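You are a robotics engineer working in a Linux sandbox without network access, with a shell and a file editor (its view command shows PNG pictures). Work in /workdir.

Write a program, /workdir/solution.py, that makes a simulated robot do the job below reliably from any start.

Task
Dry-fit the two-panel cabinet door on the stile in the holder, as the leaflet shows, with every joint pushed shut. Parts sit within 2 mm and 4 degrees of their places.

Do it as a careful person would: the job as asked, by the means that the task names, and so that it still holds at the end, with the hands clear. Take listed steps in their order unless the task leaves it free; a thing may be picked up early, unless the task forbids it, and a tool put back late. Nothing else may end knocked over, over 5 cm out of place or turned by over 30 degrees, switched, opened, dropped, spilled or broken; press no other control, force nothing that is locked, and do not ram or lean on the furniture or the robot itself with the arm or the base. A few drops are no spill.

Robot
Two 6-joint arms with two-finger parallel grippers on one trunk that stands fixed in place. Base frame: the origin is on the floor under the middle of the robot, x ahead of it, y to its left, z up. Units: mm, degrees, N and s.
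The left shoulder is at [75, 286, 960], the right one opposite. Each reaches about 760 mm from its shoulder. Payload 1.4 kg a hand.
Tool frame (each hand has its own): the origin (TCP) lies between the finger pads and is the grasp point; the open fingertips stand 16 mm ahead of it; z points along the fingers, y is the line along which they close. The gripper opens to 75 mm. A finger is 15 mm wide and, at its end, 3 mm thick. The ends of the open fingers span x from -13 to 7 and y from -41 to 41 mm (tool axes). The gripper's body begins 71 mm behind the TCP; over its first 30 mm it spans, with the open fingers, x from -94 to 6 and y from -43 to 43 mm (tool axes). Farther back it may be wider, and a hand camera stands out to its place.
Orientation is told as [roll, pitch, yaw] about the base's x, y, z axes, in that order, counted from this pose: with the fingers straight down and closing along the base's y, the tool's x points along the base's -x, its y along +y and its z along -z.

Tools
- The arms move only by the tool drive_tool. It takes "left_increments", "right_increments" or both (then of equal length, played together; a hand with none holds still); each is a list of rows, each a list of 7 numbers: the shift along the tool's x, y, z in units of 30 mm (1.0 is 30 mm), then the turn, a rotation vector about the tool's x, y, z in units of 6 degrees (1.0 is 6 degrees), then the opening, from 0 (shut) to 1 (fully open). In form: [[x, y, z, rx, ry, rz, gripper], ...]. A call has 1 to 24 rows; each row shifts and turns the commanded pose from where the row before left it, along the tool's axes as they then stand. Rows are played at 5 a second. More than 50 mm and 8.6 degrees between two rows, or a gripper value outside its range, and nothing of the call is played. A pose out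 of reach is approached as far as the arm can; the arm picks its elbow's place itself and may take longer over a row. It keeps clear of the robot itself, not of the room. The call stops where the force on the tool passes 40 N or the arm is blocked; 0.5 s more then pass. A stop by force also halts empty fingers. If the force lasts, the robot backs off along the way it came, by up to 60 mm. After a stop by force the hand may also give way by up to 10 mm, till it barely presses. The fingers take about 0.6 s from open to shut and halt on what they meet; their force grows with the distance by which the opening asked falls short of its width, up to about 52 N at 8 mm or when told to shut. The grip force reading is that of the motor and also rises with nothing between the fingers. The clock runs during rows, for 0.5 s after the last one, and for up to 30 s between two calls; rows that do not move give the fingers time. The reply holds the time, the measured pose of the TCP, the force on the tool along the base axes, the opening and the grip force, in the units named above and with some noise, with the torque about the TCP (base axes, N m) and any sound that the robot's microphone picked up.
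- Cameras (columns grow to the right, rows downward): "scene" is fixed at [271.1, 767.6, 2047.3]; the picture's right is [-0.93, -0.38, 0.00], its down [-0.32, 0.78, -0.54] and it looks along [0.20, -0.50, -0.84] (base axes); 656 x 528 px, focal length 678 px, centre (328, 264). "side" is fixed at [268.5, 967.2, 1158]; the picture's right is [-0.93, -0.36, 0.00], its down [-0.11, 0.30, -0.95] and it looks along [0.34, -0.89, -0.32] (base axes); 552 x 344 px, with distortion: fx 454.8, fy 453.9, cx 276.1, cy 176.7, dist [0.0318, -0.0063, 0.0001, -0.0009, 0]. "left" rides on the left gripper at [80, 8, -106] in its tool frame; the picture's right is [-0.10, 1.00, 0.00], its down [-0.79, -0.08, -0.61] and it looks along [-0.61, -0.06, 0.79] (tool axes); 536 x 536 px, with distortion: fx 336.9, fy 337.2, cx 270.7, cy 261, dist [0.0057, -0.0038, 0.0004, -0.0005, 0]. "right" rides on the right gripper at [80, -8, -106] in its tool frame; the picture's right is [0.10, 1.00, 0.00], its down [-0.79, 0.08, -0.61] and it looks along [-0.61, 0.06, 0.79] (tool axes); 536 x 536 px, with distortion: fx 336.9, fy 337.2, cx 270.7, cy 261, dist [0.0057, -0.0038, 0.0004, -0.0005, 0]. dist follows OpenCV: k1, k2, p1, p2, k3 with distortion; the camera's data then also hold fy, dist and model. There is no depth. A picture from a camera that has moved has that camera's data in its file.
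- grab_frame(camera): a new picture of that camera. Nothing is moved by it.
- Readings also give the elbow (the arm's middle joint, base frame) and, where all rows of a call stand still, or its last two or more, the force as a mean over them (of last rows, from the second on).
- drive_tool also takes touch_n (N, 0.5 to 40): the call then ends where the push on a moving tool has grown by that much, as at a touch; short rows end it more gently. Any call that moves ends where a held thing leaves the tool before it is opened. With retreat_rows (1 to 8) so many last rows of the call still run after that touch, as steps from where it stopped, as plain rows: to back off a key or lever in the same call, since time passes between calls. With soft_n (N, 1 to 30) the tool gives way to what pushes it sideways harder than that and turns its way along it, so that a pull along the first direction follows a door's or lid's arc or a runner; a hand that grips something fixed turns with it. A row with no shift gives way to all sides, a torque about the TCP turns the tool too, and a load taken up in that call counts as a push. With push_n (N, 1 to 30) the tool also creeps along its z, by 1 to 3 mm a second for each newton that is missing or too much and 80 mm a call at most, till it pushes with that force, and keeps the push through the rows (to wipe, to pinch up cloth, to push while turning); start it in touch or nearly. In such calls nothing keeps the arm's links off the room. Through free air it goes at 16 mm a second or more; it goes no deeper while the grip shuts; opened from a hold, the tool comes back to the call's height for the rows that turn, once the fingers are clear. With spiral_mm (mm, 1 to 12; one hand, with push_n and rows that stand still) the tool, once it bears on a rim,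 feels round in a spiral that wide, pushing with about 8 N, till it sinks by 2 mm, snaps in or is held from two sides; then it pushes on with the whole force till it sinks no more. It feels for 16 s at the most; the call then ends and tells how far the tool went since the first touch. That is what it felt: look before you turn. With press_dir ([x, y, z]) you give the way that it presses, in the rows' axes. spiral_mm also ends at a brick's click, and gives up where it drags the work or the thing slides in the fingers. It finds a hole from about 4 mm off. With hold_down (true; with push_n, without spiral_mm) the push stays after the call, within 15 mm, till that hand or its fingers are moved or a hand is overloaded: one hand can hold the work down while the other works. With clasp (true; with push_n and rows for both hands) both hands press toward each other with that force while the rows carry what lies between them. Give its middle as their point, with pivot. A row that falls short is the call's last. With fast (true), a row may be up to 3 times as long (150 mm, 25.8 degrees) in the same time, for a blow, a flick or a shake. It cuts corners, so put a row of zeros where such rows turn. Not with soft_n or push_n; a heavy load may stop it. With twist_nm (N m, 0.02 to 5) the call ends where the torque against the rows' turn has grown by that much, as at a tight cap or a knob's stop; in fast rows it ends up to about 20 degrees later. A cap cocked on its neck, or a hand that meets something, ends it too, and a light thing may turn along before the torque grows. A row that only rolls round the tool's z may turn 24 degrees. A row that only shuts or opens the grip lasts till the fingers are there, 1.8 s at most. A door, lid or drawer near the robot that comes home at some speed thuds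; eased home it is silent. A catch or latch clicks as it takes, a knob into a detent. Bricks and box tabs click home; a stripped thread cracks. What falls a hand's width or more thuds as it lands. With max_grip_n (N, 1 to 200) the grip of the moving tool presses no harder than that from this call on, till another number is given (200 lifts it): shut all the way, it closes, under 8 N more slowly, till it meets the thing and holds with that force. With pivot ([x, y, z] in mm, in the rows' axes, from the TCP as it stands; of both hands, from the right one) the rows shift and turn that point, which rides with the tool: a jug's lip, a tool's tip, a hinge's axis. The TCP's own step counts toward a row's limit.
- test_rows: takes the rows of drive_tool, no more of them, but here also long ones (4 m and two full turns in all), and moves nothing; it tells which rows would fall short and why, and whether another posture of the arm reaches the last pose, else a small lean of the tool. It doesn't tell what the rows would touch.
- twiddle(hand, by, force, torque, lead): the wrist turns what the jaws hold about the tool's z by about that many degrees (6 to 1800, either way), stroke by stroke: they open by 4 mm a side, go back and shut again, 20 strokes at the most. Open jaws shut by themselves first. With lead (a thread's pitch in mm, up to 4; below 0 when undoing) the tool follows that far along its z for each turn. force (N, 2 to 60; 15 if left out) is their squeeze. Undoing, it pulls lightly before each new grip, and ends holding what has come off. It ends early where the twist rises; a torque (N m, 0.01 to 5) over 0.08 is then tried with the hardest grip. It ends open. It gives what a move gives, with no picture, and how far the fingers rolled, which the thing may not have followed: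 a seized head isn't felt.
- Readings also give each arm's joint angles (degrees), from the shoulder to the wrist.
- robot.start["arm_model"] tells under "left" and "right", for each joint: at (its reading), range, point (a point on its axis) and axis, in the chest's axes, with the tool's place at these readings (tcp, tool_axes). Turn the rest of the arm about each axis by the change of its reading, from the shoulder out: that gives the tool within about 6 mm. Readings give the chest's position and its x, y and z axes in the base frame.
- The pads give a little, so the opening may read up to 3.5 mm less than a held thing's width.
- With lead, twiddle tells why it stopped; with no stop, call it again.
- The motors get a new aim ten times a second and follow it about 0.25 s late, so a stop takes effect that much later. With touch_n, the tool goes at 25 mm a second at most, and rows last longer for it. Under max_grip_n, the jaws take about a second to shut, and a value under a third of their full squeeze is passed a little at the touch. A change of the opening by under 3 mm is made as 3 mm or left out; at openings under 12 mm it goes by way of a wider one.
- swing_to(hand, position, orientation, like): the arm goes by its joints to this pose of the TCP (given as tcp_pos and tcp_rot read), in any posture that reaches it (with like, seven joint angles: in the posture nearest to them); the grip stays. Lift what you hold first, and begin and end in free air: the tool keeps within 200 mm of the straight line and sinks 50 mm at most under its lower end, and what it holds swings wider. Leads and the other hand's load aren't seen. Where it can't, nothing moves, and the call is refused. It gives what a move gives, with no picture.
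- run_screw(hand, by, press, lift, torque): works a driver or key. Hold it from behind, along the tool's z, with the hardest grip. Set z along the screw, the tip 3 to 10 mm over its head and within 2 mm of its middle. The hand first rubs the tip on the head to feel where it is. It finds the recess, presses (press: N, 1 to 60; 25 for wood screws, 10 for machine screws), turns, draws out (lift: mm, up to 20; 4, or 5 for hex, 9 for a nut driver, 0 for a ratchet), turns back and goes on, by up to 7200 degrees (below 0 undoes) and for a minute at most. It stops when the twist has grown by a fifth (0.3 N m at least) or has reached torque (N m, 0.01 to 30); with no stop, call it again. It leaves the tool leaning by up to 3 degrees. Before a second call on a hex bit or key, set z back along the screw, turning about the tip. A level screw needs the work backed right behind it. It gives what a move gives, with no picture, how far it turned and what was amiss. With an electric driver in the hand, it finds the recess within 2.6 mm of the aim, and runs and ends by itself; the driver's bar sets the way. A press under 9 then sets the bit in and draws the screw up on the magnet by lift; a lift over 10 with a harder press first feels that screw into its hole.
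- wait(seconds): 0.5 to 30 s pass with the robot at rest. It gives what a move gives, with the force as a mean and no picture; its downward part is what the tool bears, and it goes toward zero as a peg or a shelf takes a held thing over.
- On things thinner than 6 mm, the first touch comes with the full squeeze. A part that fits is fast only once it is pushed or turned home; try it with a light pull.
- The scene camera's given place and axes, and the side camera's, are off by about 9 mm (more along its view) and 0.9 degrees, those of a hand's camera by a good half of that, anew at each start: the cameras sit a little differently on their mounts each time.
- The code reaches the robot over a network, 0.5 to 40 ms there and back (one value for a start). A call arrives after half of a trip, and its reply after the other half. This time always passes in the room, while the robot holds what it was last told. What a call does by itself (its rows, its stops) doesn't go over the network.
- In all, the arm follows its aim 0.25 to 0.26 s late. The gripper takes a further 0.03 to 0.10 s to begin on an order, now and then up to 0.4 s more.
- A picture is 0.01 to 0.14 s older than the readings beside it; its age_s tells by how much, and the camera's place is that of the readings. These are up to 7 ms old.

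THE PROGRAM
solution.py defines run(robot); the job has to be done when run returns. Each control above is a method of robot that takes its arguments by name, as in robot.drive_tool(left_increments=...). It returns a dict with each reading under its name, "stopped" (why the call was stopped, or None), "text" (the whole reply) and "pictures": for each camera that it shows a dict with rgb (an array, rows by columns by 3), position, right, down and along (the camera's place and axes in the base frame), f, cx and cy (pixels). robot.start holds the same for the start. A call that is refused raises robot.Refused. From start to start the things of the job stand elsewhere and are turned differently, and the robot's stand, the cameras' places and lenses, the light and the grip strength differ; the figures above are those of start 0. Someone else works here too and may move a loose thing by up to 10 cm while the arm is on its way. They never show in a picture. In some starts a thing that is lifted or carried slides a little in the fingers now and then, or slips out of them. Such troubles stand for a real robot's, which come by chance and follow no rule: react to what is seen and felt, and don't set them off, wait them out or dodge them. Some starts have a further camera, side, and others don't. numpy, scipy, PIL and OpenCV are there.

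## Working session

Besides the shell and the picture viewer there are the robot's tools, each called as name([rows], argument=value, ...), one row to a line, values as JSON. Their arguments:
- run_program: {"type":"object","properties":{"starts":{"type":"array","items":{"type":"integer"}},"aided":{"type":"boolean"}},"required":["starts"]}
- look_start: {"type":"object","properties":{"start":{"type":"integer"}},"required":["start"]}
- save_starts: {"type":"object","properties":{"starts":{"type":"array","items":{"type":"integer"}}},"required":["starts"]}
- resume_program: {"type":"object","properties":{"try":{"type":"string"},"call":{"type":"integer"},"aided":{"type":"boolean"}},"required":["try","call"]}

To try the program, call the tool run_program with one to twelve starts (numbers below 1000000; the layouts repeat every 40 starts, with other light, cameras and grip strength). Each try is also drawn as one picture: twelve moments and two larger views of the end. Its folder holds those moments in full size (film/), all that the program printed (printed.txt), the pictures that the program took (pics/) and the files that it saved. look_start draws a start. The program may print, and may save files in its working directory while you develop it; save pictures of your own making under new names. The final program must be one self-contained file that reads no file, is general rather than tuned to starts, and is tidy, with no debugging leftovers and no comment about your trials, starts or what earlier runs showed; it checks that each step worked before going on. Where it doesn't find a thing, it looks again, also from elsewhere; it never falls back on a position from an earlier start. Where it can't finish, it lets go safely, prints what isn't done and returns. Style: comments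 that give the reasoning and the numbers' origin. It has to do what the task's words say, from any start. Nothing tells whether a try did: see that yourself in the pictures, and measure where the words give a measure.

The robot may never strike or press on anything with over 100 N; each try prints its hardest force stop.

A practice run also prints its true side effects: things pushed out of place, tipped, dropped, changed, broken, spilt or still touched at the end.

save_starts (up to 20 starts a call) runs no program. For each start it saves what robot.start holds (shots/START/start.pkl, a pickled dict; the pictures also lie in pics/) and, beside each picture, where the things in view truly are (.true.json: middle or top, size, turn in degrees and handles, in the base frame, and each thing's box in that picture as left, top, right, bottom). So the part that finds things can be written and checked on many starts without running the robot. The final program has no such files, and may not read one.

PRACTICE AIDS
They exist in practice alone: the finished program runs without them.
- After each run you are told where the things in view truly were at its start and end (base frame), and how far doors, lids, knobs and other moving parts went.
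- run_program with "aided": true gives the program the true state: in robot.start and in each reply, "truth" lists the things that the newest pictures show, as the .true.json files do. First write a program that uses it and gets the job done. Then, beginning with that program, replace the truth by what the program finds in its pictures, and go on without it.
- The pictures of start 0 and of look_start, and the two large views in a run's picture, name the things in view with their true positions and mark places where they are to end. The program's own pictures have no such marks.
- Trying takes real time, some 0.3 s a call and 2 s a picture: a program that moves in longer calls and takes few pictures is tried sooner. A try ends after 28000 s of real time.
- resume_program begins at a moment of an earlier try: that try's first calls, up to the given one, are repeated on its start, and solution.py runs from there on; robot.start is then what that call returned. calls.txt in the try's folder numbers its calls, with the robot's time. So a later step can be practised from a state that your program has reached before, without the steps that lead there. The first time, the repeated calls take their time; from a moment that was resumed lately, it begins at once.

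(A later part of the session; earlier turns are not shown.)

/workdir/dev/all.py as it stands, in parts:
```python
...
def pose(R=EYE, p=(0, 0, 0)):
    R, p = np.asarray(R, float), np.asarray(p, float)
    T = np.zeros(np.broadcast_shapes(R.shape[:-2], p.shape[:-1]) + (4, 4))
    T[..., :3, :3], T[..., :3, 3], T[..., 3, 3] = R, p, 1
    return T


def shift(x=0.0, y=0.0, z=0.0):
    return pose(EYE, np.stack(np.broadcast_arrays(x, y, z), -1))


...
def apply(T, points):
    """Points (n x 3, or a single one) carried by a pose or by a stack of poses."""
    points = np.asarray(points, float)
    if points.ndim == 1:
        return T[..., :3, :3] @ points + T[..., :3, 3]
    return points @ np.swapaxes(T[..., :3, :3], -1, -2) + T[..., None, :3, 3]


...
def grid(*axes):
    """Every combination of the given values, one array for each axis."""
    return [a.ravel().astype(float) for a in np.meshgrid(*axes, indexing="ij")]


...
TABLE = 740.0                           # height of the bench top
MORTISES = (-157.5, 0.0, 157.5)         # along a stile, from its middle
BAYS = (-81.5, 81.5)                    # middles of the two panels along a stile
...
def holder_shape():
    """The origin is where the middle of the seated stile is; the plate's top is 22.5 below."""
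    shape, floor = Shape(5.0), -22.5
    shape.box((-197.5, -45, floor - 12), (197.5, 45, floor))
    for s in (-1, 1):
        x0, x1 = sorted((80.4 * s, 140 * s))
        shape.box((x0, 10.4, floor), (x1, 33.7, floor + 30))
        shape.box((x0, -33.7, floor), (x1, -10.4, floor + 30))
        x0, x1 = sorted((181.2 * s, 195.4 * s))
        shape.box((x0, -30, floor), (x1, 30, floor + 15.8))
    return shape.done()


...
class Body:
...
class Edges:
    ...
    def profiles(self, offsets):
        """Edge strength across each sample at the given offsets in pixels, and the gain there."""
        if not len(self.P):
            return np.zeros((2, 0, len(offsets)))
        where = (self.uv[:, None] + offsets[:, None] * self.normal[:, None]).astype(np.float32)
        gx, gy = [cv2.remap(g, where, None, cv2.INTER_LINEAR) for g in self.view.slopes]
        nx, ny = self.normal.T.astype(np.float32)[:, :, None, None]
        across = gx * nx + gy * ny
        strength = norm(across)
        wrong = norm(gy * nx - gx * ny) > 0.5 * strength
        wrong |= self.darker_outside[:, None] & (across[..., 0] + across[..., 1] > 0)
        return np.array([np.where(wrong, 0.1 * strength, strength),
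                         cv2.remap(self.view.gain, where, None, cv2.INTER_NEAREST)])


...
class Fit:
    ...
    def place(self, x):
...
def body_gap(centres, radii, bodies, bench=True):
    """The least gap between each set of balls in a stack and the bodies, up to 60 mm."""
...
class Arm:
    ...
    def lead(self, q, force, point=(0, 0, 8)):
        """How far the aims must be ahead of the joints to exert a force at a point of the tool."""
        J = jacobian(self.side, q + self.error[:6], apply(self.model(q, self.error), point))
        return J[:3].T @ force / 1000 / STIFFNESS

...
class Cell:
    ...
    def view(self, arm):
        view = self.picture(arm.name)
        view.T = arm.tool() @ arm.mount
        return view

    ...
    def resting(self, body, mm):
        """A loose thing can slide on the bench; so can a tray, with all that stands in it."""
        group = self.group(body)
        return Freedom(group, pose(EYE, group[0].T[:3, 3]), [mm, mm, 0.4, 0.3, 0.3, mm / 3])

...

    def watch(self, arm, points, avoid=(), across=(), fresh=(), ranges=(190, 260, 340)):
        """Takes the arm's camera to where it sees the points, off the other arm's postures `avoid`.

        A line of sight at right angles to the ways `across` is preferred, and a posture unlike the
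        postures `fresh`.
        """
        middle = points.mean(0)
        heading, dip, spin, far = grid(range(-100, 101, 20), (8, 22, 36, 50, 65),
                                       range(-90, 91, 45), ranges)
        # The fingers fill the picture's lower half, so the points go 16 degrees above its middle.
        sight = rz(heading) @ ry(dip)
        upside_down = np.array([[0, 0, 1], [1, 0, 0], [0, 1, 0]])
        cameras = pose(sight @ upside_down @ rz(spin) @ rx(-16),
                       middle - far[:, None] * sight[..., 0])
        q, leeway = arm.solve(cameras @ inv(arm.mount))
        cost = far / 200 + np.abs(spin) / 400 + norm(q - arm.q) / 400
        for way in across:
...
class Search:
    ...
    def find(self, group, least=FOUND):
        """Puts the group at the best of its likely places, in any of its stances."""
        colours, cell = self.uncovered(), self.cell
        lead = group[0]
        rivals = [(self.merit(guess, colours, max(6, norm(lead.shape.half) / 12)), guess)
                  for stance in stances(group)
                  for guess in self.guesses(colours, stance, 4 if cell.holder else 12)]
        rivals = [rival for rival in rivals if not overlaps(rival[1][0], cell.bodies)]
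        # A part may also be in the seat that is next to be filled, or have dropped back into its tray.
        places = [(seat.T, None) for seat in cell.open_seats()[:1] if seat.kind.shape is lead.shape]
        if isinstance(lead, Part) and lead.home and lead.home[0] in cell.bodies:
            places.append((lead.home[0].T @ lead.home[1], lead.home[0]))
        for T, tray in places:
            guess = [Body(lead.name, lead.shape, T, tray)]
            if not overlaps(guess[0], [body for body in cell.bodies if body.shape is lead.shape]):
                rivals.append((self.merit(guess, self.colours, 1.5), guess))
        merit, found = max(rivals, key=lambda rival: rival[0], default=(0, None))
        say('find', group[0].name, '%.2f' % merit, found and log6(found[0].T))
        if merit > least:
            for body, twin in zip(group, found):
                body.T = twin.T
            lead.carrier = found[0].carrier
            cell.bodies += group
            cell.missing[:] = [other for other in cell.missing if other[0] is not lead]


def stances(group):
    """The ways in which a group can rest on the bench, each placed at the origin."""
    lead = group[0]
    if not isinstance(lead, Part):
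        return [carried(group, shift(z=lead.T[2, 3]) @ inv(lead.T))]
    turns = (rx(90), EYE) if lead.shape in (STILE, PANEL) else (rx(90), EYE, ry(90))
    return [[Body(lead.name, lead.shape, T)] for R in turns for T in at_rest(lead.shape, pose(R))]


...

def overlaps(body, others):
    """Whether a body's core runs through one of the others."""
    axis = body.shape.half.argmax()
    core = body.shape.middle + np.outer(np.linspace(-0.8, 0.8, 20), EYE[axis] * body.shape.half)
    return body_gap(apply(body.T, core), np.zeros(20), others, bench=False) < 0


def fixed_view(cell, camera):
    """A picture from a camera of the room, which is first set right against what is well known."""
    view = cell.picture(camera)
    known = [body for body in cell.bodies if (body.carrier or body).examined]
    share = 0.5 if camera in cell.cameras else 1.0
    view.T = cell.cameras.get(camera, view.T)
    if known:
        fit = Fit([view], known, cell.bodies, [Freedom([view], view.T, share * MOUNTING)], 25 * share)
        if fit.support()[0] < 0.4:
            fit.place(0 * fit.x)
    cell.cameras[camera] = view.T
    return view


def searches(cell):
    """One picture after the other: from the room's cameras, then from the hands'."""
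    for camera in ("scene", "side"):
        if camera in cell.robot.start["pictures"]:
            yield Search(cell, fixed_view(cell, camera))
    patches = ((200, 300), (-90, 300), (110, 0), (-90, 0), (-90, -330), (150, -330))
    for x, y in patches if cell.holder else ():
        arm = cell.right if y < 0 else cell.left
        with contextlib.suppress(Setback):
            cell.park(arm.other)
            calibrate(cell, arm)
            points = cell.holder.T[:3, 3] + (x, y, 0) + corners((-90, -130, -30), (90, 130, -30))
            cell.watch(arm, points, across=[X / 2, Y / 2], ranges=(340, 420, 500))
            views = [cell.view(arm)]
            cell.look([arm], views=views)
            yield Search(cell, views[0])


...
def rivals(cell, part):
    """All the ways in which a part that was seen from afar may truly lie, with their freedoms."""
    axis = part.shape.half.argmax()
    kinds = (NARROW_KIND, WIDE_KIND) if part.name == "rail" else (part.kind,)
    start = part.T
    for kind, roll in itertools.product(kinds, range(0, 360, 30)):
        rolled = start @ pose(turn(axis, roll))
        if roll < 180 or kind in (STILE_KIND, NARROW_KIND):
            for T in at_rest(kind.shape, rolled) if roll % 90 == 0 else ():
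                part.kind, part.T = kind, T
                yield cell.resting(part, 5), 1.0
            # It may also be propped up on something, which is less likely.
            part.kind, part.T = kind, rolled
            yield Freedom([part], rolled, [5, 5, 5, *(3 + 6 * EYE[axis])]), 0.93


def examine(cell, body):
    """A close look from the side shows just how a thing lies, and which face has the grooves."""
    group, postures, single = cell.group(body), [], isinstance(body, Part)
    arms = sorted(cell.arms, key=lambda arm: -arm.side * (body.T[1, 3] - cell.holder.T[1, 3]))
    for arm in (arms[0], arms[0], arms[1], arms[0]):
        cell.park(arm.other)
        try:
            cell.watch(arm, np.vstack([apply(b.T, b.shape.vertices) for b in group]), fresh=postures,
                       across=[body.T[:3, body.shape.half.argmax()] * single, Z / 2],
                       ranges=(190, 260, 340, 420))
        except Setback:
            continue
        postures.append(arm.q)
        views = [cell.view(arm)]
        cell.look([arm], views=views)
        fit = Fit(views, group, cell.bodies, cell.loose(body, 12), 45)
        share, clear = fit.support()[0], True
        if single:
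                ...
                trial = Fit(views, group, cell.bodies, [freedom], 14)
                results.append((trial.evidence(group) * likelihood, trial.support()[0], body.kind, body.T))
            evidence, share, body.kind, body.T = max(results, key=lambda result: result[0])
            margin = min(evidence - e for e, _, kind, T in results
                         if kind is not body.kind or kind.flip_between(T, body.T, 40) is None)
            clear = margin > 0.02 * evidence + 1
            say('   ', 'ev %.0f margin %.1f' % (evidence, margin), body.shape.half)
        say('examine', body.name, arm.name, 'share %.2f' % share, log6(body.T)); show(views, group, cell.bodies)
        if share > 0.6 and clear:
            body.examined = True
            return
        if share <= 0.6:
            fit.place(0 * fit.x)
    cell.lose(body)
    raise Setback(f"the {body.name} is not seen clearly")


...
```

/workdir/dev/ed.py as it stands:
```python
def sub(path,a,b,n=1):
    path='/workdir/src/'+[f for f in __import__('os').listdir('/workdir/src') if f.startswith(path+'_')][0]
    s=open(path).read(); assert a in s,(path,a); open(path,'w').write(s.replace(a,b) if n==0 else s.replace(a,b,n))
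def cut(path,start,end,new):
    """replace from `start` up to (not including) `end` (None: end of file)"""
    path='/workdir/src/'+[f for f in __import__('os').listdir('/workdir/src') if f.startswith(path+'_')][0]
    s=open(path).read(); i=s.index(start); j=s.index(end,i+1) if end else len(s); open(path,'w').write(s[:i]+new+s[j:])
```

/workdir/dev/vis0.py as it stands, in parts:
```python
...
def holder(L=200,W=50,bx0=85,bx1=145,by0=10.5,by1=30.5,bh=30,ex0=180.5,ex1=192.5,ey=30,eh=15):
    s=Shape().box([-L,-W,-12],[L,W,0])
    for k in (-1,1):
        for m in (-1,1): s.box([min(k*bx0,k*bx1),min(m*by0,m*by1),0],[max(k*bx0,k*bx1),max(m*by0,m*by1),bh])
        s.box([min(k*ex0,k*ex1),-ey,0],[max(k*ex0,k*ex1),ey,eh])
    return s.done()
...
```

View /workdir/dev/m2.png

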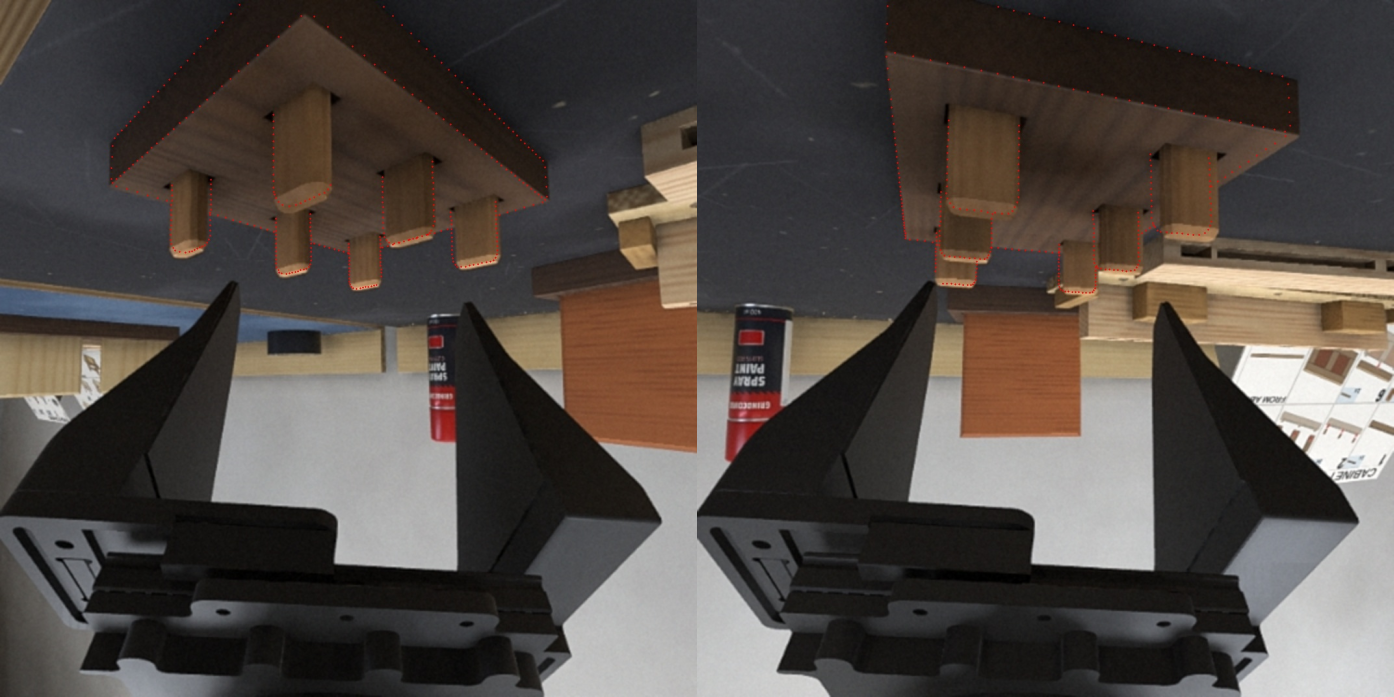

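View /workdir/dev/m.png

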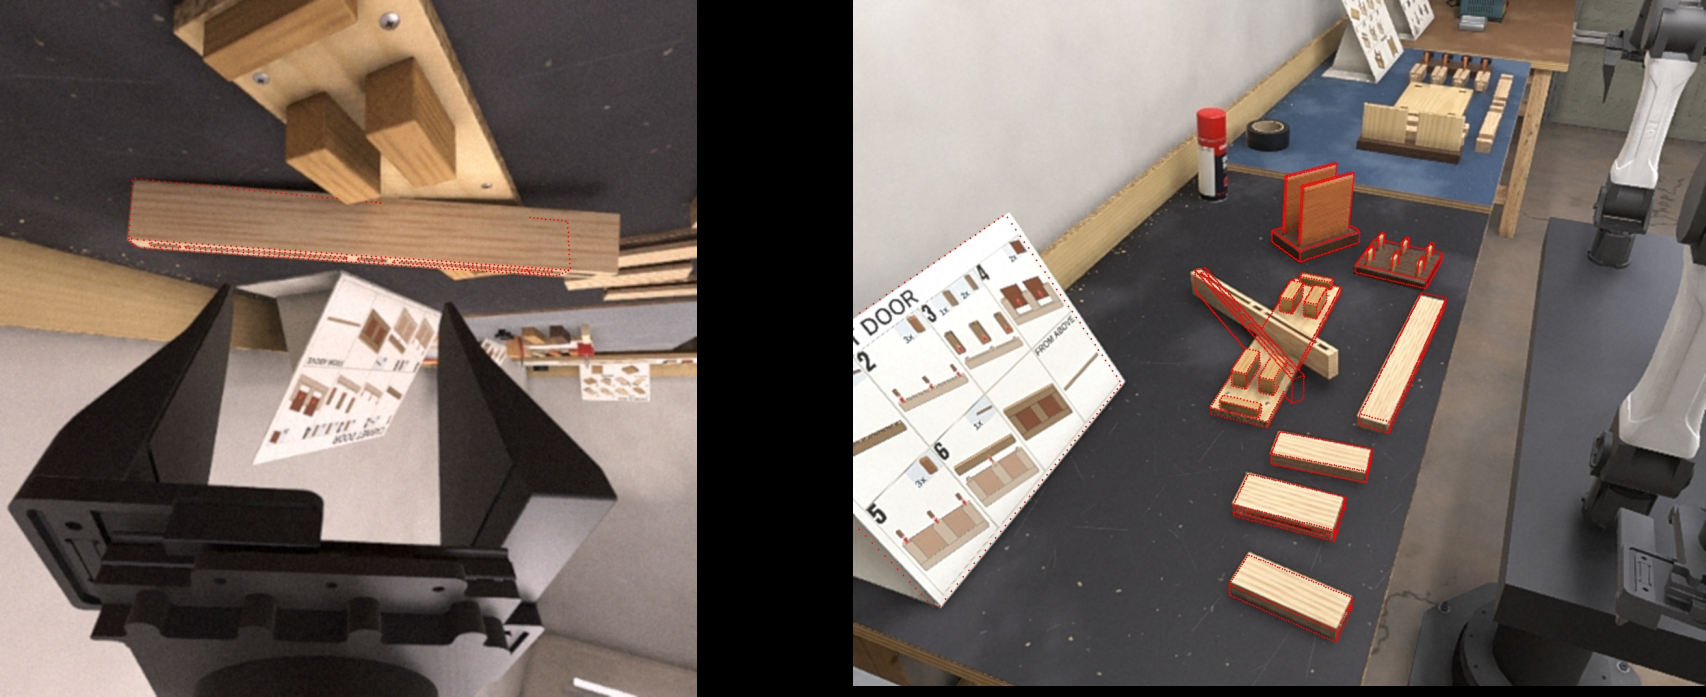

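```bash
cd /workdir && ls -l --time-style=full-iso runs/021_start*/trace.txt runs/021_start*/scene.pkl | cut -c30- && PYTHONPATH=dev python3 - <<'E'
from ed import *
cut('k','    return [[Body(lead.name, lead.shape, T)] for R in turns','def overlaps(','''    return [[Body(lead.name, lead.shape, pose(R, Z * (TABLE + up + np.abs(R[2]) @ lead.shape.half)))]
            for R in turns for up in ((0, PLATE) if lead.shape is STILE else (0,))]


def core(body):
    axis = body.shape.half.argmax()
    return apply(body.T, body.shape.middle
                 + np.outer(np.linspace(-0.8, 0.8, 20), EYE[axis] * body.shape.half))


def at_rest(cell, body):
    """The body's pose when it is set down on the bench, or on the holder's plate if it is over it."""
    over = (np.abs(apply(inv(cell.holder.T), core(body))[:, :2]) < HOLDER.half[:2]).all(1).any()
    height = TABLE + PLATE * over + np.abs(body.T[2, :3]) @ body.shape.half
    return shift(z=height - body.T[2, 3]) @ body.T


''')
cut('k','def overlaps(','def fixed_view(','''def overlaps(body, others):
    return body_gap(core(body), np.zeros(20), others, bench=False) < 0


''')
sub('k','''        rivals = [rival for rival in rivals if not overlaps(rival[1][0], cell.bodies)]
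''','''        rivals = [(merit, guess) for merit, guess in rivals if not overlaps(guess[0], cell.bodies) and (
            not isinstance(lead, Part) or abs(at_rest(cell, guess[0]) - guess[0].T)[2, 3] < 7)]
''')
sub('k','''            for T in at_rest(kind.shape, rolled) if roll % 90 == 0 else ():
                part.kind, part.T = kind, T
                yield cell.resting(part, 5), 1.0
            # It may also be propped up on something, which is less likely.
            part.kind, part.T = kind, rolled
''','''            part.kind, part.T = kind, rolled
            if roll % 90 == 0:
                part.T = at_rest(cell, part)
                yield cell.resting(part, 5), 1.0
            # It may also be propped up on something, which is less likely.
            part.T = rolled
''')
sub('k','''                       across=[body.T[:3, body.shape.half.argmax()] * single, Z / 2],
                       ranges=(190, 260, 340, 420))''','''                       across=[body.T[:3, body.shape.half.argmax()] * single], dips=(40, 52, 64),
                       ranges=(220, 280, 350, 420))''')
sub('k','''            cell.watch(arm, points, across=[X / 2, Y / 2], ranges=(340, 420, 500))''','''            cell.watch(arm, points, dips=(40, 52, 64), ranges=(340, 420, 500))''')
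sub('k','''        if share > 0.6 and clear:
            body.examined = True
            return
        if share <= 0.6:
            fit.place(0 * fit.x)
''','''        if share < (0.65 if single else 0.45):      # the trays are dark, so their edges are faint
            fit.place(0 * fit.x)
        elif clear:
            body.examined = True
            return
''')
sub('g','fresh=(), ranges=(190, 260, 340)):','fresh=(), dips=(8, 22, 36, 50, 65),\n              ranges=(190, 260, 340)):')
sub('g','''grid(range(-100, 101, 20), (8, 22, 36, 50, 65),
                                       range(-90, 91, 45), ranges)''','''grid(range(-100, 101, 20), dips, range(-90, 91, 45), ranges)''')
sub('b','''MORTISES = (''','''PLATE = 12.0                            # thickness of the holder's plate
MORTISES = (''')
sub('b','floor - 12)','floor - PLATE)')
E
grep -n "SOFT" src/*.py
```

```text
624 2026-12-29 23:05:32.289913620 +0000 runs/021_start12/scene.pkl
424 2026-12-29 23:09:58.656986970 +0000 runs/021_start12/trace.txt
624 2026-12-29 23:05:32.648789737 +0000 runs/021_start36/scene.pkl
943 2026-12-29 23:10:33.600988444 +0000 runs/021_start36/trace.txt
src/g_cell.py:7:SOFT = 0.5                              # less support than this: not seen where it was expected
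src/g_cell.py:84:        fit.found = fit.support()[0] > SOFT and fit.support()[1] > 8 and all(
src/g_cell.py:85:            share > SOFT or length < 5 for share, length in
```

```bash
cd /workdir && PYTHONPATH=dev python3 - <<'E'
from ed import *
sub('c','''        return np.array([np.where(wrong, 0.1 * strength, strength),
                         cv2.remap(self.view.gain, where, None, cv2.INTER_NEAREST)])''','''        faint = 1.8 if self.body.shape.colour == "brown" else 1       # dark wood on a dark bench
        return np.array([np.where(wrong, 0.1 * strength, strength),
                         faint * cv2.remap(self.view.gain, where, None, cv2.INTER_NEAREST)])''')
E
cat > ev <<'E'
#!/bin/bash
# ev START : the events of the newest run
W=${W:-170} ./trc $1 | grep -v 'look L.*True\|show L\|PRINT setback\|] line \|] ev \|] find \|] examine \|clamped'
E
chmod +x ev; sed -i 's/start\$1\*/start$1/' trc
```

```text
(no output)
```

run_program(starts=[36,12,5], aided=true)

```text
start 36: the program ran to its end; ended at 566 s after 430 calls; force stops 0; side effects: none; picture: runs/022_start36/film.png
truly, at the start (base frame, mm): door stile middle [488.0, -104.0, 750.0], turned -83.0 degrees; narrow rail middle [424.0, 133.0, 750.0], turned -83.0 degrees; wide rail middle [510.0, 212.0, 750.0], turned -90.0 degrees; narrow rail middle [479.0, 326.0, 750.0], turned -65.0 degrees; beech tenon middle [377.0, -353.0, 765.0], turned -86.0 degrees; beech tenon middle [381.0, -419.0, 765.0], turned -86.0 degrees; beech tenon middle [427.0, -350.0, 765.0], turned -86.0 degrees; beech tenon middle [431.0, -415.0, 765.0], turned -86.0 degrees; beech tenon middle [477.0, -346.0, 765.0], turned -86.0 degrees; beech tenon middle [481.0, -412.0, 765.0], turned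 -86.0 degrees; door panel middle [697.0, -314.0, 818.0], turned -77.0 degrees; door panel middle [751.0, -301.0, 818.0], turned -77.0 degrees; door stile middle [597.0, -110.0, 774.0], turned -90.0 degrees; tenon block middle [429.0, -382.0, 749.0], turned -86.0 degrees
truly, at the end (base frame, mm): door stile middle [487.0, -103.0, 750.0], turned -82.0 degrees; narrow rail middle [424.0, 133.0, 750.0], turned -83.0 degrees; wide rail middle [510.0, 212.0, 750.0], turned -90.0 degrees; narrow rail middle [479.0, 326.0, 750.0], turned -65.0 degrees; beech tenon middle [353.0, -352.0, 765.0], turned -77.0 degrees; beech tenon middle [367.0, -417.0, 765.0], turned -77.0 degrees; beech tenon middle [597.0, -110.0, 797.0], turned -90.0 degrees; beech tenon middle [416.0, -406.0, 765.0], turned -77.0 degrees; beech tenon middle [596.0, 47.0, 797.0], turned -90.0 degrees; beech tenon middle [596.0, -268.0, 809.0], turned -90.0 degrees; door panel middle [697.0, -314.0, 818.0], turned -77.0 degrees; door panel middle [751.0, -301.0, 818.0], turned -77.0 degrees; door stile middle [597.0, -110.0, 774.0], turned -90.0 degrees
not done: left rail, middle rail, right rail, left panel, right panel, upper left tenon, upper middle tenon, upper right tenon, upper stile
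calls 430 494s

start 12: the program ran to its end; ended at 644 s after 368 calls; force stops 0; side effects: none; picture: runs/022_start12/film.png
truly, at the start (base frame, mm): door stile middle [347.0, -42.0, 750.0], turned -94.0 degrees; narrow rail middle [410.0, 225.0, 750.0], turned -85.0 degrees; wide rail middle [423.0, 324.0, 750.0], turned -89.0 degrees; narrow rail middle [378.0, 446.0, 750.0], turned -97.0 degrees; beech tenon middle [375.0, -297.0, 765.0], turned -96.0 degrees; beech tenon middle [369.0, -363.0, 765.0], turned -96.0 degrees; beech tenon middle [425.0, -302.0, 765.0], turned -96.0 degrees; beech tenon middle [418.0, -368.0, 765.0], turned -96.0 degrees; beech tenon middle [475.0, -307.0, 765.0], turned -96.0 degrees; beech tenon middle [468.0, -373.0, 765.0], turned -96.0 degrees; door panel middle [579.0, -355.0, 818.0], turned -126.0 degrees; door panel middle [625.0, -388.0, 818.0], turned -126.0 degrees; door stile middle [596.0, -23.0, 774.0], turned 150.0 degrees; tenon block middle [422.0, -335.0, 749.0], turned -96.0 degrees
truly, at the end (base frame, mm): door stile middle [347.0, -42.0, 750.0], turned -94.0 degrees; narrow rail middle [546.0, 149.0, 862.0], turned -91.0 degrees; wide rail middle [546.0, -10.0, 862.0], turned -91.0 degrees; narrow rail middle [446.0, -144.0, 750.0], turned -12.0 degrees; beech tenon middle [547.0, -167.0, 797.0], turned -90.0 degrees; beech tenon middle [368.0, -363.0, 765.0], turned -96.0 degrees; beech tenon middle [418.0, -368.0, 765.0], turned -96.0 degrees; beech tenon middle [468.0, -373.0, 765.0], turned -96.0 degrees; door panel middle [579.0, -355.0, 818.0], turned -126.0 degrees; door panel middle [625.0, -388.0, 818.0], turned -126.0 degrees; door stile middle [547.0, -10.0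, 774.0], turned 90.0 degrees
not done: right rail, left panel, right panel, upper left tenon, upper middle tenon, upper right tenon, upper stile
calls 368 526s

start 5: the program ran to its end; ended at 733 s after 692 calls; force stops 0; side effects: none; picture: runs/022_start5/film.png
truly, at the start (base frame, mm): door stile middle [433.0, -93.0, 750.0], turned -90.0 degrees; narrow rail middle [440.0, 172.0, 750.0], turned -96.0 degrees; wide rail middle [434.0, 273.0, 750.0], turned -97.0 degrees; narrow rail middle [559.0, 406.0, 750.0], turned -97.0 degrees; beech tenon middle [425.0, -340.0, 765.0], turned -126.0 degrees; beech tenon middle [387.0, -394.0, 765.0], turned -126.0 degrees; beech tenon middle [466.0, -369.0, 765.0], turned -126.0 degrees; beech tenon middle [428.0, -423.0, 765.0], turned -126.0 degrees; beech tenon middle [507.0, -398.0, 765.0], turned -126.0 degrees; beech tenon middle [468.0, -452.0, 765.0], turned -126.0 degrees; door panel middle [646.0, -363.0, 818.0], turned -79.0 degrees; door panel middle [701.0, -352.0, 818.0], turned -79.0 degrees; door stile middle [587.0, -35.0, 774.0], turned 126.0 degrees; tenon block middle [447.0, -396.0, 749.0], turned -126.0 degrees; panel stand middle [677.0, -357.0, 753.0], turned -79.0 degrees
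truly, at the end (base frame, mm): door stile middle [433.0, -93.0, 750.0], turned -90.0 degrees; narrow rail middle [440.0, 172.0, 750.0], turned -96.0 degrees; wide rail middle [434.0, 273.0, 750.0], turned -97.0 degrees; narrow rail middle [559.0, 406.0, 750.0], turned -97.0 degrees; beech tenon middle [425.0, -340.0, 765.0], turned -126.0 degrees; beech tenon middle [387.0, -394.0, 765.0], turned -126.0 degrees; beech tenon middle [466.0, -369.0, 765.0], turned -126.0 degrees; beech tenon middle [428.0, -423.0, 765.0], turned -126.0 degrees; beech tenon middle [507.0, -398.0, 765.0], turned -126.0 degrees; beech tenon middle [468.0, -452.0, 765.0], turned -126.0 degrees; door panel middle [646.0, -363.0, 818.0], turned -79.0 degrees; door panel middle [701.0, -352.0, 818.0], turned -79.0 degrees; door stile middle [658.0, -69.0, 762.0], turned -90.0 degrees
  s = (x.conj() * x).real
not done: lower left tenon, lower middle tenon, lower right tenon, left rail, middle rail, right rail, left panel, right panel, upper left tenon, upper middle tenon, upper right tenon, upper stile
calls 692 741s
```

```bash
cd /workdir; ./ev 36 | head -90
```

```text
[6] ===== lower stile
[43] look L011 ['right'] False sup 1.00/3 cam 0.0/0.0 0.0s
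[56] look L021 ['left'] False sup 0.00/0 cam 0.0/0.0 0.0s
[58] look L023 ['left'] False sup 0.00/0 cam 0.0/0.0 0.0s
[60] look L025 ['left'] False sup 0.00/0 cam 0.0/0.0 0.0s
[65] seated lower stile [0.1 -1.5 1.1 0.1 -0.9 0.5]
[65] true [([597.0, -110.0, 774.0], -90.0, 0)]
[65] ===== lower left tenon
[68] plan 0.4 right [0. -7.5 16.3 -96.2 96.2 46.9] 0.0 (0, 0)
[77] plan 0.5 right [0. -6.4 15. -95.8 95.4 47.1] 0.0 (0, 0)
[94] down [-0.7 0.2 17.2 -0.7 0.2 17.2] [4.5 3. 0.1]
[98] plug [0.5 1.1 13.7 0.5 1.1 13.6] [-1.2 -0.4 0.4]
[100] push 18 [0.9 1.2 9.5 0.9 1.2 9.6] [2.3 0.5 0.6]
[102] seen [0.5 0. 9.2 0.5 0.1 9.3]
[104] push 26 [1.4 0.9 5.3 1.4 1. 5.6] [-0.2 0. 0.8]
[106] seen [0.6 -0.3 5.9 0.6 -0.1 6.1]
[107] drive_tool ['stopped in row 13 (right hand): the arm was blocked; the commanded pose is now the measured one']
[108] push 33 [-2.6 -0.1 4.2 -2.6 0.2 4.4] [-2.8 -2.2 3.3]
[110] seen [0.2 1.3 5.4 0.2 1.5 5.7]
[115] look L042 ['left', 'right'] False sup 0.71/435 | tenon 0.45/33 [0. 0. 0. 0. 0. 0.] | stile 0.70/153 [0. 0. 0. 0. 0. 0.] cam 0.0/0.0 1.0s
[117] seated lower left tenon [0.8 0.8 5.4 0.8 1.5 5.8]
[133] press 0 18 sunk 0.5 [1.2 0.5 5.1 1.1 1.7 5.6] [-1.6 2. 2.]
[137] press 0 26 sunk 0.0 [1.3 0.3 4.3 1.2 1.6 4.9] [-3.5 2.8 2.]
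[138] drive_tool ['stopped in row 17 (left hand): the arm was blocked (hand on something outside); the commanded pose is now the measured one']
[141] press 0 33 sunk 2.8 [1.3 0.1 3.8 1.2 1.6 4.7] [-0. 1.3 1.9]
[144] seated lower left tenon [1.3 0.1 3.9 1.3 1.6 4.9]
[166] press 0 18 sunk 1.4 [1. -0.1 4.2 1. 1.5 4.3] [0.7 -2. 0.5]
[170] press 0 26 sunk 3.0 [0.9 -0.1 0.5 0.8 1.5 -0.1] [-1. -1.2 1.7]
[173] seated lower left tenon [0.5 -0.1 0.6 0.5 1.5 -0.3]
[173] true [([596.0, 47.0, 797.0], -90.0, 5)]
[173] ===== lower middle tenon
[178] still leaflet 0.57 4.0
[178] plan 0.4 right [0. -7.5 16.3 -96.2 96.2 46.9] 0.0 (0, 0)
[193] plan 0.5 right [-0.1 -8.7 15.8 -97.6 97.8 45.6] 0.0 (0, 0)
[210] drive_tool ['stopped in row 3 (right hand): the arm was blocked; the commanded pose is now the measured one']
[210] SETBACK the right arm was stopped: stopped in row 3 (right hand): the arm was blocked; the commanded pose is now the measured one
[214] ===== lower middle tenon
[214] plan 0.5 right [-0.1 -8.1 15.3 -95.7 95.8 47.6] 0.0 (0, 0)
[223] down [-2.1 4.6 19.9 -2.1 4.4 19.6] [-0.6 0.2 0.8]
[227] plug [-2.7 6.6 20.3 -2.7 6. 19.6] [2.2 0.4 0.]
[252] down [-0.9 2.5 17.6 -0.9 2.3 17.5] [-0.2 0. 1.6]
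[256] plug [0.8 2.9 14.8 0.8 2.7 14.6] [0.6 0.6 0.3]
[258] push 18 [0.6 2.9 8.8 0.6 2.7 8.9] [-0.8 -0.1 2.1]
[260] seen [0.7 2.6 9.1 0.7 2.4 9.2]
[262] push 26 [0.9 2.6 1.5 0.9 2.4 1.9] [-0.5 0.6 1.]
[264] seen [0.6 1.6 1.7 0.6 1.5 2.]
[265] drive_tool ['stopped in row 15 (right hand): the arm was blocked (hand on something outside); the commanded pose is now the measured one']
[266] push 33 [-2.6 1.2 -2.1 -2.6 1.1 -1.5] [-1.7 -0.4 6.2]
[268] seen [-1. 3.3 -0.3 -1. 3.1 0.2]
[273] seated lower middle tenon [-0.8 2.9 -0.4 -0.8 2.7 -0.2]
[273] true [([597.0, -110.0, 797.0], -90.0, 3)]
[273] ===== lower right tenon
[278] still leaflet 0.56 5.0
[278] still block 0.18 3.0
[280] plan 0.4 right [0. -7.5 16.3 -96.2 96.2 46.9] 0.0 (0, 0)
[296] look L078 ['right'] False sup 0.73/274 | tenon 0.48/27 [0. 0. 0. 0. 0. 0.] cam 0.0/0.0 0.6s
[296] plan 0.5 right [0. -6.8 16. -96.2 96.2 46.9] 0.0 (0, 0)
[301] look L079 ['right', 'left'] False sup 0.73/467 | tenon 0.37/56 [0. 0. 0. 0. 0. 0.] | stile 0.81/255 [0. 0. 0. 0. 0. 0.] cam 0.0/0.0 1.1s
[310] look L081 ['right', 'left'] False sup 0.73/413 | tenon 0.42/67 [0. 0. 0. 0. 0. 0.] | stile 0.83/201 [0. 0. 0. 0. 0. 0.] cam 0.0/0.0 1.0s
[332] down [0.3 -2.7 14. 0.3 -2.6 13.9] [0.2 0.7 2.4]
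[334] plug [-0.5 -0.9 14.5 -0.5 -0.8 14.3] [0.2 0.7 2.4]
[336] push 18 [0.7 -3.5 11.9 0.7 -2.9 11.7] [5. 1.7 -0.5]
[338] seen [0.3 -0.7 12.6 0.3 -0.1 12.6]
[339] drive_tool ['stopped in row 14 (right hand): the arm was blocked; the commanded pose is now the measured one']
[340] push 26 [-0.5 -5.1 13.8 -0.5 -4. 13.9] [7.9 0.2 -0.5]
[342] seen [1. 0.2 12.6 0.9 1.3 12.8]
[343] drive_tool ['stopped in row 11 (right hand): the arm was blocked; the commanded pose is now the measured one']
[344] push 33 [1.2 -25.2 -15.8 1.1 -24.3 -16.1] [0. -0.8 1.6]
[346] look L088 ['right', 'left'] False sup 0.65/307 | tenon 0.01/47 [0. 0. 0. 0. 0. 0.] | stile 0.82/129 [0. 0. 0. 0. 0. 0.] cam 0.0/0.0 1.0s
[348] look L089 ['right', 'left'] False sup 0.66/305 | tenon 0.02/46 [0. 0. 0. 0. 0. 0.] | stile 0.82/129 [0. 0. 0. 0. 0. 0.] cam 0.0/0.0 1.1s
[350] seen [2.2 -6.3 -19.5 2.2 -5.6 -19.3]
[355] look L091 ['left', 'right'] False sup 0.67/333 | tenon 0.16/46 [0. 0. 0. 0. 0. 0.] | stile 0.66/199 [0. 0. 0. 0. 0. 0.] cam 0.0/0.0 1.0s
[357] look L092 ['left', 'right'] False sup 0.68/334 | tenon 0.16/46 [0. 0. 0. 0. 0. 0.] | stile 0.66/200 [0. 0. 0. 0. 0. 0.] cam 0.0/0.0 1.1s
[359] look L093 ['left', 'right'] False sup 0.70/331 | tenon 0.30/42 [0. 0. 0. 0. 0. 0.] | stile 0.69/197 [0. 0. 0. 0. 0. 0.] cam 0.0/0.0 1.2s
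[359] SETBACK the part is not seen at its seat
[363] ===== lower right tenon
[365] look L094 ['left', 'right'] False sup 0.73/314 | tenon 0.15/44 [0. 0. 0. 0. 0. 0.] | stile 0.66/161 [0. 0. 0. 0. 0. 0.] cam 0.0/0.0 1.0s
[367] look L095 ['left', 'right'] False sup 0.73/313 | tenon 0.14/44 [0. 0. 0. 0. 0. 0.] | stile 0.67/161 [0. 0. 0. 0. 0. 0.] cam 0.0/0.0 1.1s
[369] look L096 ['left', 'right'] False sup 0.73/313 | tenon 0.14/44 [0. 0. 0. 0. 0. 0.] | stile 0.67/161 [0. 0. 0. 0. 0. 0.] cam 0.0/0.0 1.2s
[369] SETBACK the part is not seen at its seat
[371] ===== lower right tenon
[373] look L097 ['left', 'right'] False sup 0.74/318 | tenon 0.09/30 [0. 0. 0. 0. 0. 0.] | stile 0.74/172 [0. 0. 0. 0. 0. 0.] cam 0.0/0.0 1.0s
[375] look L098 ['left', 'right'] False sup 0.74/318 | tenon 0.18/36 [0. 0. 0. 0. 0. 0.] | stile 0.73/173 [0. 0. 0. 0. 0. 0.] cam 0.0/0.0 1.1s
[377] look L099 ['left', 'right'] False sup 0.73/330 | tenon 0.24/42 [0. 0. 0. 0. 0. 0.] | stile 0.73/183 [0. 0. 0. 0. 0. 0.] cam 0.0/0.0 1.2s
[377] SETBACK the part is not seen at its seat
[381] ===== lower right tenon
[383] look L100 ['left', 'right'] False sup 0.68/331 | tenon 0.26/23 [0. 0. 0. 0. 0. 0.] | stile 0.59/164 [0. 0. 0. 0. 0. 0.] cam 0.0/0.0 1.1s
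[385] look L101 ['left', 'right'] False sup 0.68/325 | tenon 0.08/16 [0. 0. 0. 0. 0. 0.] | stile 0.58/158 [0. 0. 0. 0. 0. 0.] cam 0.0/0.0 1.1s
[387] look L102 ['left', 'right'] False sup 0.68/336 | tenon 0.36/29 [0. 0. 0. 0. 0. 0.] | stile 0.58/168 [0. 0. 0. 0. 0. 0.] cam 0.0/0.0 1.2s
[387] SETBACK the part is not seen at its seat
```

```bash
cd /workdir; W=200 ./trc 36 | grep -n 'look L0\(2[6-9]\|3[0-4]\|5[6-9]\|6[0-7]\)\|examine\| ev ' | cut -d: -f2- | head -50; ./mo 36 27 65
```

```text
[43] examine block right share 0.84 [416. -369.8 749.1 -0.5 0.9 -86.3]
[45] examine stand right share 0.85 [715.7 -293.4 752.2 0.4 -0.1 -76.8]
[47] ev 226 margin 110.9 [180. 10. 22.5]
[47] examine stile right share 0.97 [585.7 -96. 774.2 -0.5 0.7 -90.2]
[52] ev 210 margin 56.9 [180. 10. 22.5]
[52] examine stile left share 0.89 [475.9 -89.2 750.5 72.6 -63.7 -63.9]
[54] ev 84 margin 27.2 [22.5 10. 65.]
[54] examine rail left share 1.00 [412.5 149.9 752.1 72. -64.4 -64.2]
[56] examine leaflet left share 0.47 [756. 192.5 743. -0.2 -0.3 -91.7]
[58] ev 65 margin 17.4 [28. 10. 65.]
[58] examine rail left share 0.67 [498.2 230.4 749.9 69.4 -68.9 -69.7]
[60] ev 82 margin 2.4 [22.5 10. 65.]
[60] examine rail left share 0.99 [467.7 349.2 751.8 -54.8 -87.8 86.5]
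[63] look L027 ['left'] True sup 0.87/35 cam 0.6/0.2 0.0s
[63] ev 84 margin 24.7 [22.5 10. 65.]
[63] examine rail left share 0.95 [468.6 344.7 750.9 79.9 -50. -50.4]
[65] look L030 ['left', 'right'] True sup 0.90/45 | stile 0.00/0 [0. 0. 0. 0. 0. 0.] | stile 0.00/0 [0. 0. 0. 0. 0. 0.] cam 0.0/0.0 1.3s
[71] look L032 ['right'] True sup 0.65/355 | block 0.61/200 [0.4 1.2 0.5 -0.3 0. -0.2] | tenon 0.53/14 [-0.5 0. 0.1 -0.1 -0. 0.] cam 2.8/0.8 0.6s
[73] look L033 ['right'] True sup 0.70/286 | block 0.69/172 [1.3 -0. 0.1 -0. -0. -0.6] | tenon 0.78/13 [-0.3 -0. -0. -0. -0. 0.] cam 1.1/0.2 0.6s
[77] look L034 ['right'] True sup 0.84/255 | tenon 0.84/42 [-1. 0.1 -0.2 -0.2 0.7 0.3] cam 0.6/0.2 0.5s
[181] look L056 ['right'] True sup 0.71/426 | block 0.64/244 [0.5 0.2 0.3 -0. -0. 0.3] | tenon 0.63/23 [-0.8 0. 0.1 -0.3 -0. 0.] cam 0.7/0.3 0.6s
[186] look L057 ['right'] True sup 0.75/343 | block 0.71/229 [-0.3 -0.2 0.1 -0.1 0.1 0.1] | tenon 0.70/15 [0.1 -0. -0.2 0.2 0. -0.] cam 0.5/0.2 0.6s
[193] look L058 ['right'] True sup 0.78/201 | tenon 0.78/23 [-1.5 -0.1 0.7 0.2 -2.2 -0.2] cam 0.2/0.1 0.5s
[198] look L059 ['right', 'left'] True sup 0.78/708 | tenon 0.77/60 [0.1 -0. -0.1 0.1 2.9 -0.] | stile 0.85/346 [0.1 -0.1 -0.1 0.2 0.1 0.1] cam 1.5/0.1 1.5s
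[205] look L060 ['right', 'left'] True sup 0.78/690 | tenon 0.71/60 [0.3 0. -0.6 -0.1 -0.1 0.1] | stile 0.79/362 [-0. 0. 0.2 -0.9 0. 0.] cam 2.8/0.3 1.2s
[218] look L061 ['right', 'left'] True sup 0.86/675 | tenon 0.81/58 [0.6 0. -0.9 0. -1.2 0.1] | stile 0.86/423 [0.1 -0.1 -0. 0.4 0. 0.] cam 1.2/0.2 1.1s
[222] look L062 ['right', 'left'] True sup 0.85/721 | tenon 0.77/52 [-0. -0. -0.2 0.1 -0.6 0.1] | stile 0.87/461 [-0. 0. -0. 0.1 -0. 0.] cam 0.4/0.1 1.1s
[227] look L063 ['right', 'left'] True sup 0.83/634 | tenon 0.72/59 [-0.4 -0.2 0.5 0.1 1.7 0.2] | stile 0.84/381 [-0.1 0. -0.1 -0.1 -0. -0.] cam 0.9/0.2 1.1s
[230] look L064 ['right', 'left'] True sup 0.86/665 | tenon 0.81/62 [0.4 -0. -0.1 0. -1.1 0.3] | stile 0.88/410 [-0.1 0. 0. 0.1 0. 0.] cam 0.6/0.1 1.0s
[237] look L065 ['right', 'left'] True sup 0.86/733 | tenon 0.74/52 [-0.1 0. 0. 0.1 0.5 0.1] | stile 0.88/469 [0. 0. -0. 0. -0. 0.] cam 0.9/0.1 1.1s
[242] look L066 ['right', 'left'] True sup 0.85/723 | tenon 0.75/50 [0. 0. -0.1 0.1 -0.4 0.] | stile 0.87/459 [-0. 0. -0. 0. 0. 0.] cam 0.8/0.1 1.0s
[246] look L067 ['right', 'left'] True sup 0.85/735 | tenon 0.73/62 [-0.9 0. 1.5 -0.1 0.5 0.] | stile 0.87/461 [0. 0. 0. 0. -0. -0.] cam 0.3/0.1 1.0s
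[280] examine block right share 0.81 [404.4 -366.5 750.1 -0.2 0.4 -80.9]
```

View /workdir/dev/m.png

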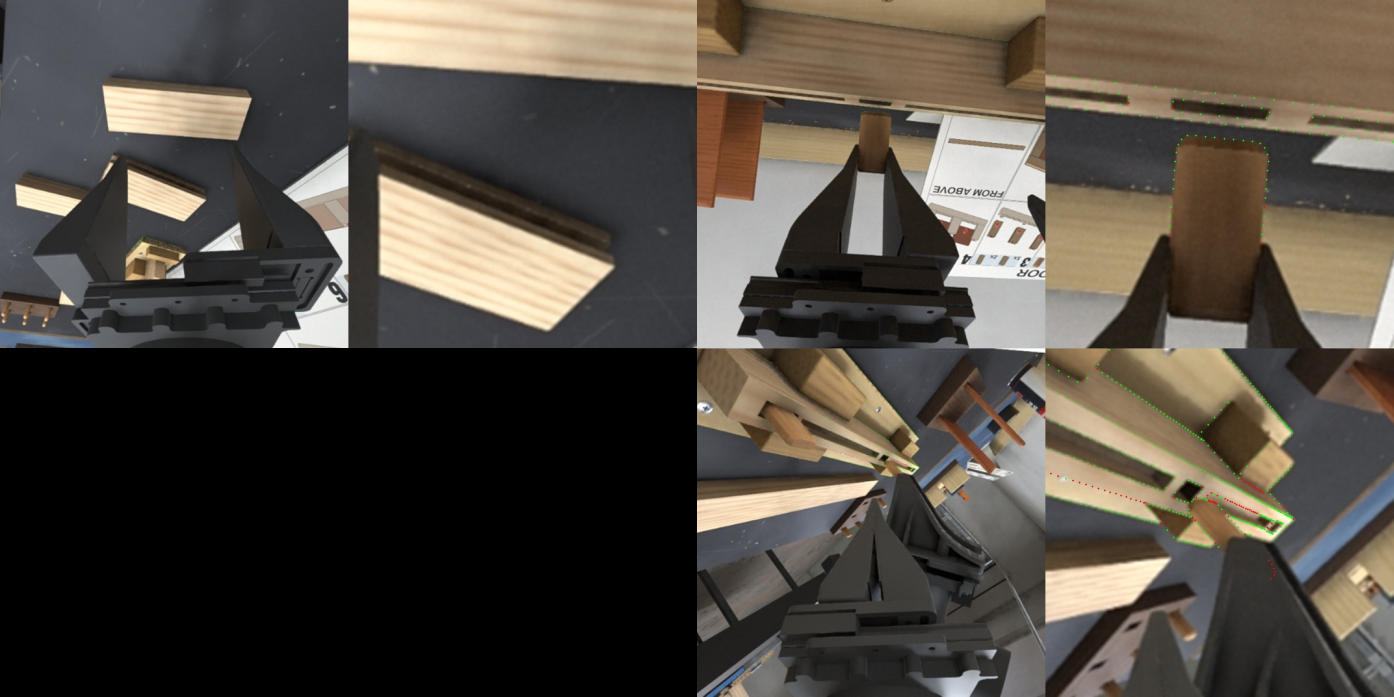

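```bash
cd /workdir; W=200 ./trc 36 | sed -n '/^\[246/,/^\[273\] true/p' | grep -v drive_tool; ./mo 36 73
```

```text
[246] look L067 ['right', 'left'] True sup 0.85/735 | tenon 0.73/62 [-0.9 0. 1.5 -0.1 0.5 0.] | stile 0.87/461 [0. 0. 0. 0. -0. -0.] cam 0.3/0.1 1.0s
[246] line 4 [1.8 0.4 0.4 1.7 0.4 0.3]
[252] down [-0.9 2.5 17.6 -0.9 2.3 17.5] [-0.2 0. 1.6]
[256] look L068 ['right', 'left'] True sup 0.82/599 | tenon 0.71/42 [-0.1 0. 0.1 0. -0.4 0.] | stile 0.80/351 [0.1 0. -0. -0.4 -0. 0.] cam 0.5/0.2 1.0s
[256] plug [0.8 2.9 14.8 0.8 2.7 14.6] [0.6 0.6 0.3]
[258] push 18 [0.6 2.9 8.8 0.6 2.7 8.9] [-0.8 -0.1 2.1]
[260] look L069 ['right', 'left'] True sup 0.80/587 | tenon 0.67/31 [-0.1 0. 0.1 0. -0. 0.] | stile 0.79/343 [0. 0.1 -0.1 0.2 0. -0.] cam 0.5/0.1 1.1s
[260] seen [0.7 2.6 9.1 0.7 2.4 9.2]
[262] push 26 [0.9 2.6 1.5 0.9 2.4 1.9] [-0.5 0.6 1.]
[264] look L070 ['right', 'left'] True sup 0.81/589 | tenon 0.76/20 [-0. -0. -0. -0. 1.1 0.] | stile 0.81/339 [0.1 0.1 -0.1 0.3 0. 0.] cam 0.4/0.1 1.0s
[264] seen [0.6 1.6 1.7 0.6 1.5 2.]
[266] push 33 [-2.6 1.2 -2.1 -2.6 1.1 -1.5] [-1.7 -0.4 6.2]
[268] look L071 ['right', 'left'] True sup 0.76/584 | tenon 0.72/24 [-0.4 -0.2 0.1 0. 0.3 0.1] | stile 0.77/332 [0.1 -0.2 -0. -0.4 -0. -0.] cam 2.1/0.4 1.1s
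[268] seen [-1. 3.3 -0.3 -1. 3.1 0.2]
[273] look L072 ['left', 'right'] True sup 0.77/727 | tenon 0.54/33 [0.5 0.1 -0.9 -0.3 1.3 0.2] | stile 0.78/408 [0.2 -0. -0.1 0.4 -0. 0.] cam 1.6/0.3 1.1s
[273] seated lower middle tenon [-0.8 2.9 -0.4 -0.8 2.7 -0.2]
[273] true [([597.0, -110.0, 797.0], -90.0, 3)]
```

View /workdir/dev/m.png

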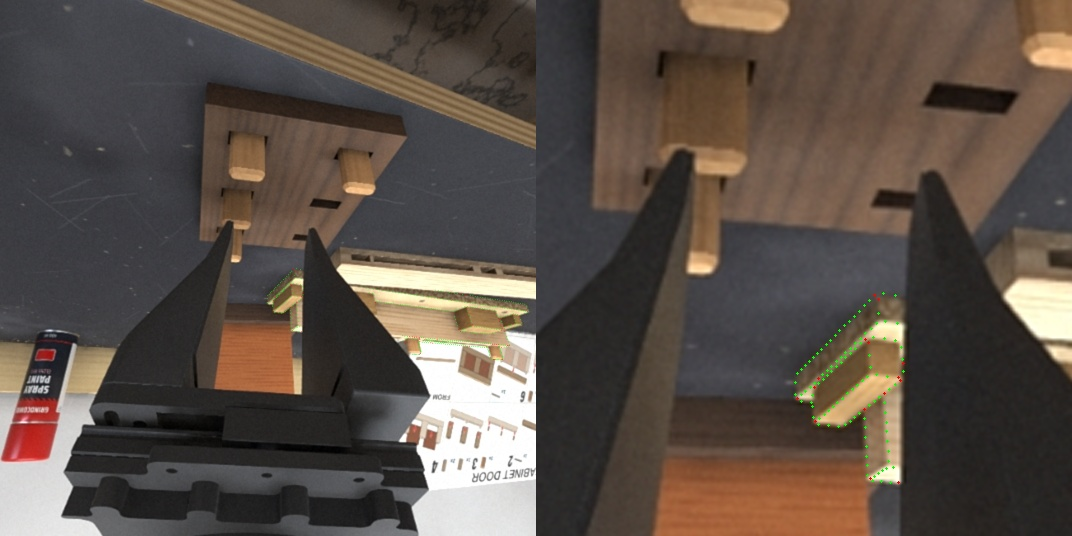

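```bash
cd /workdir; ./mo 36 57 58 77 78; cp dev/m.png dev/m2.png; ./mo 36 72
```

```text
(no output)
```

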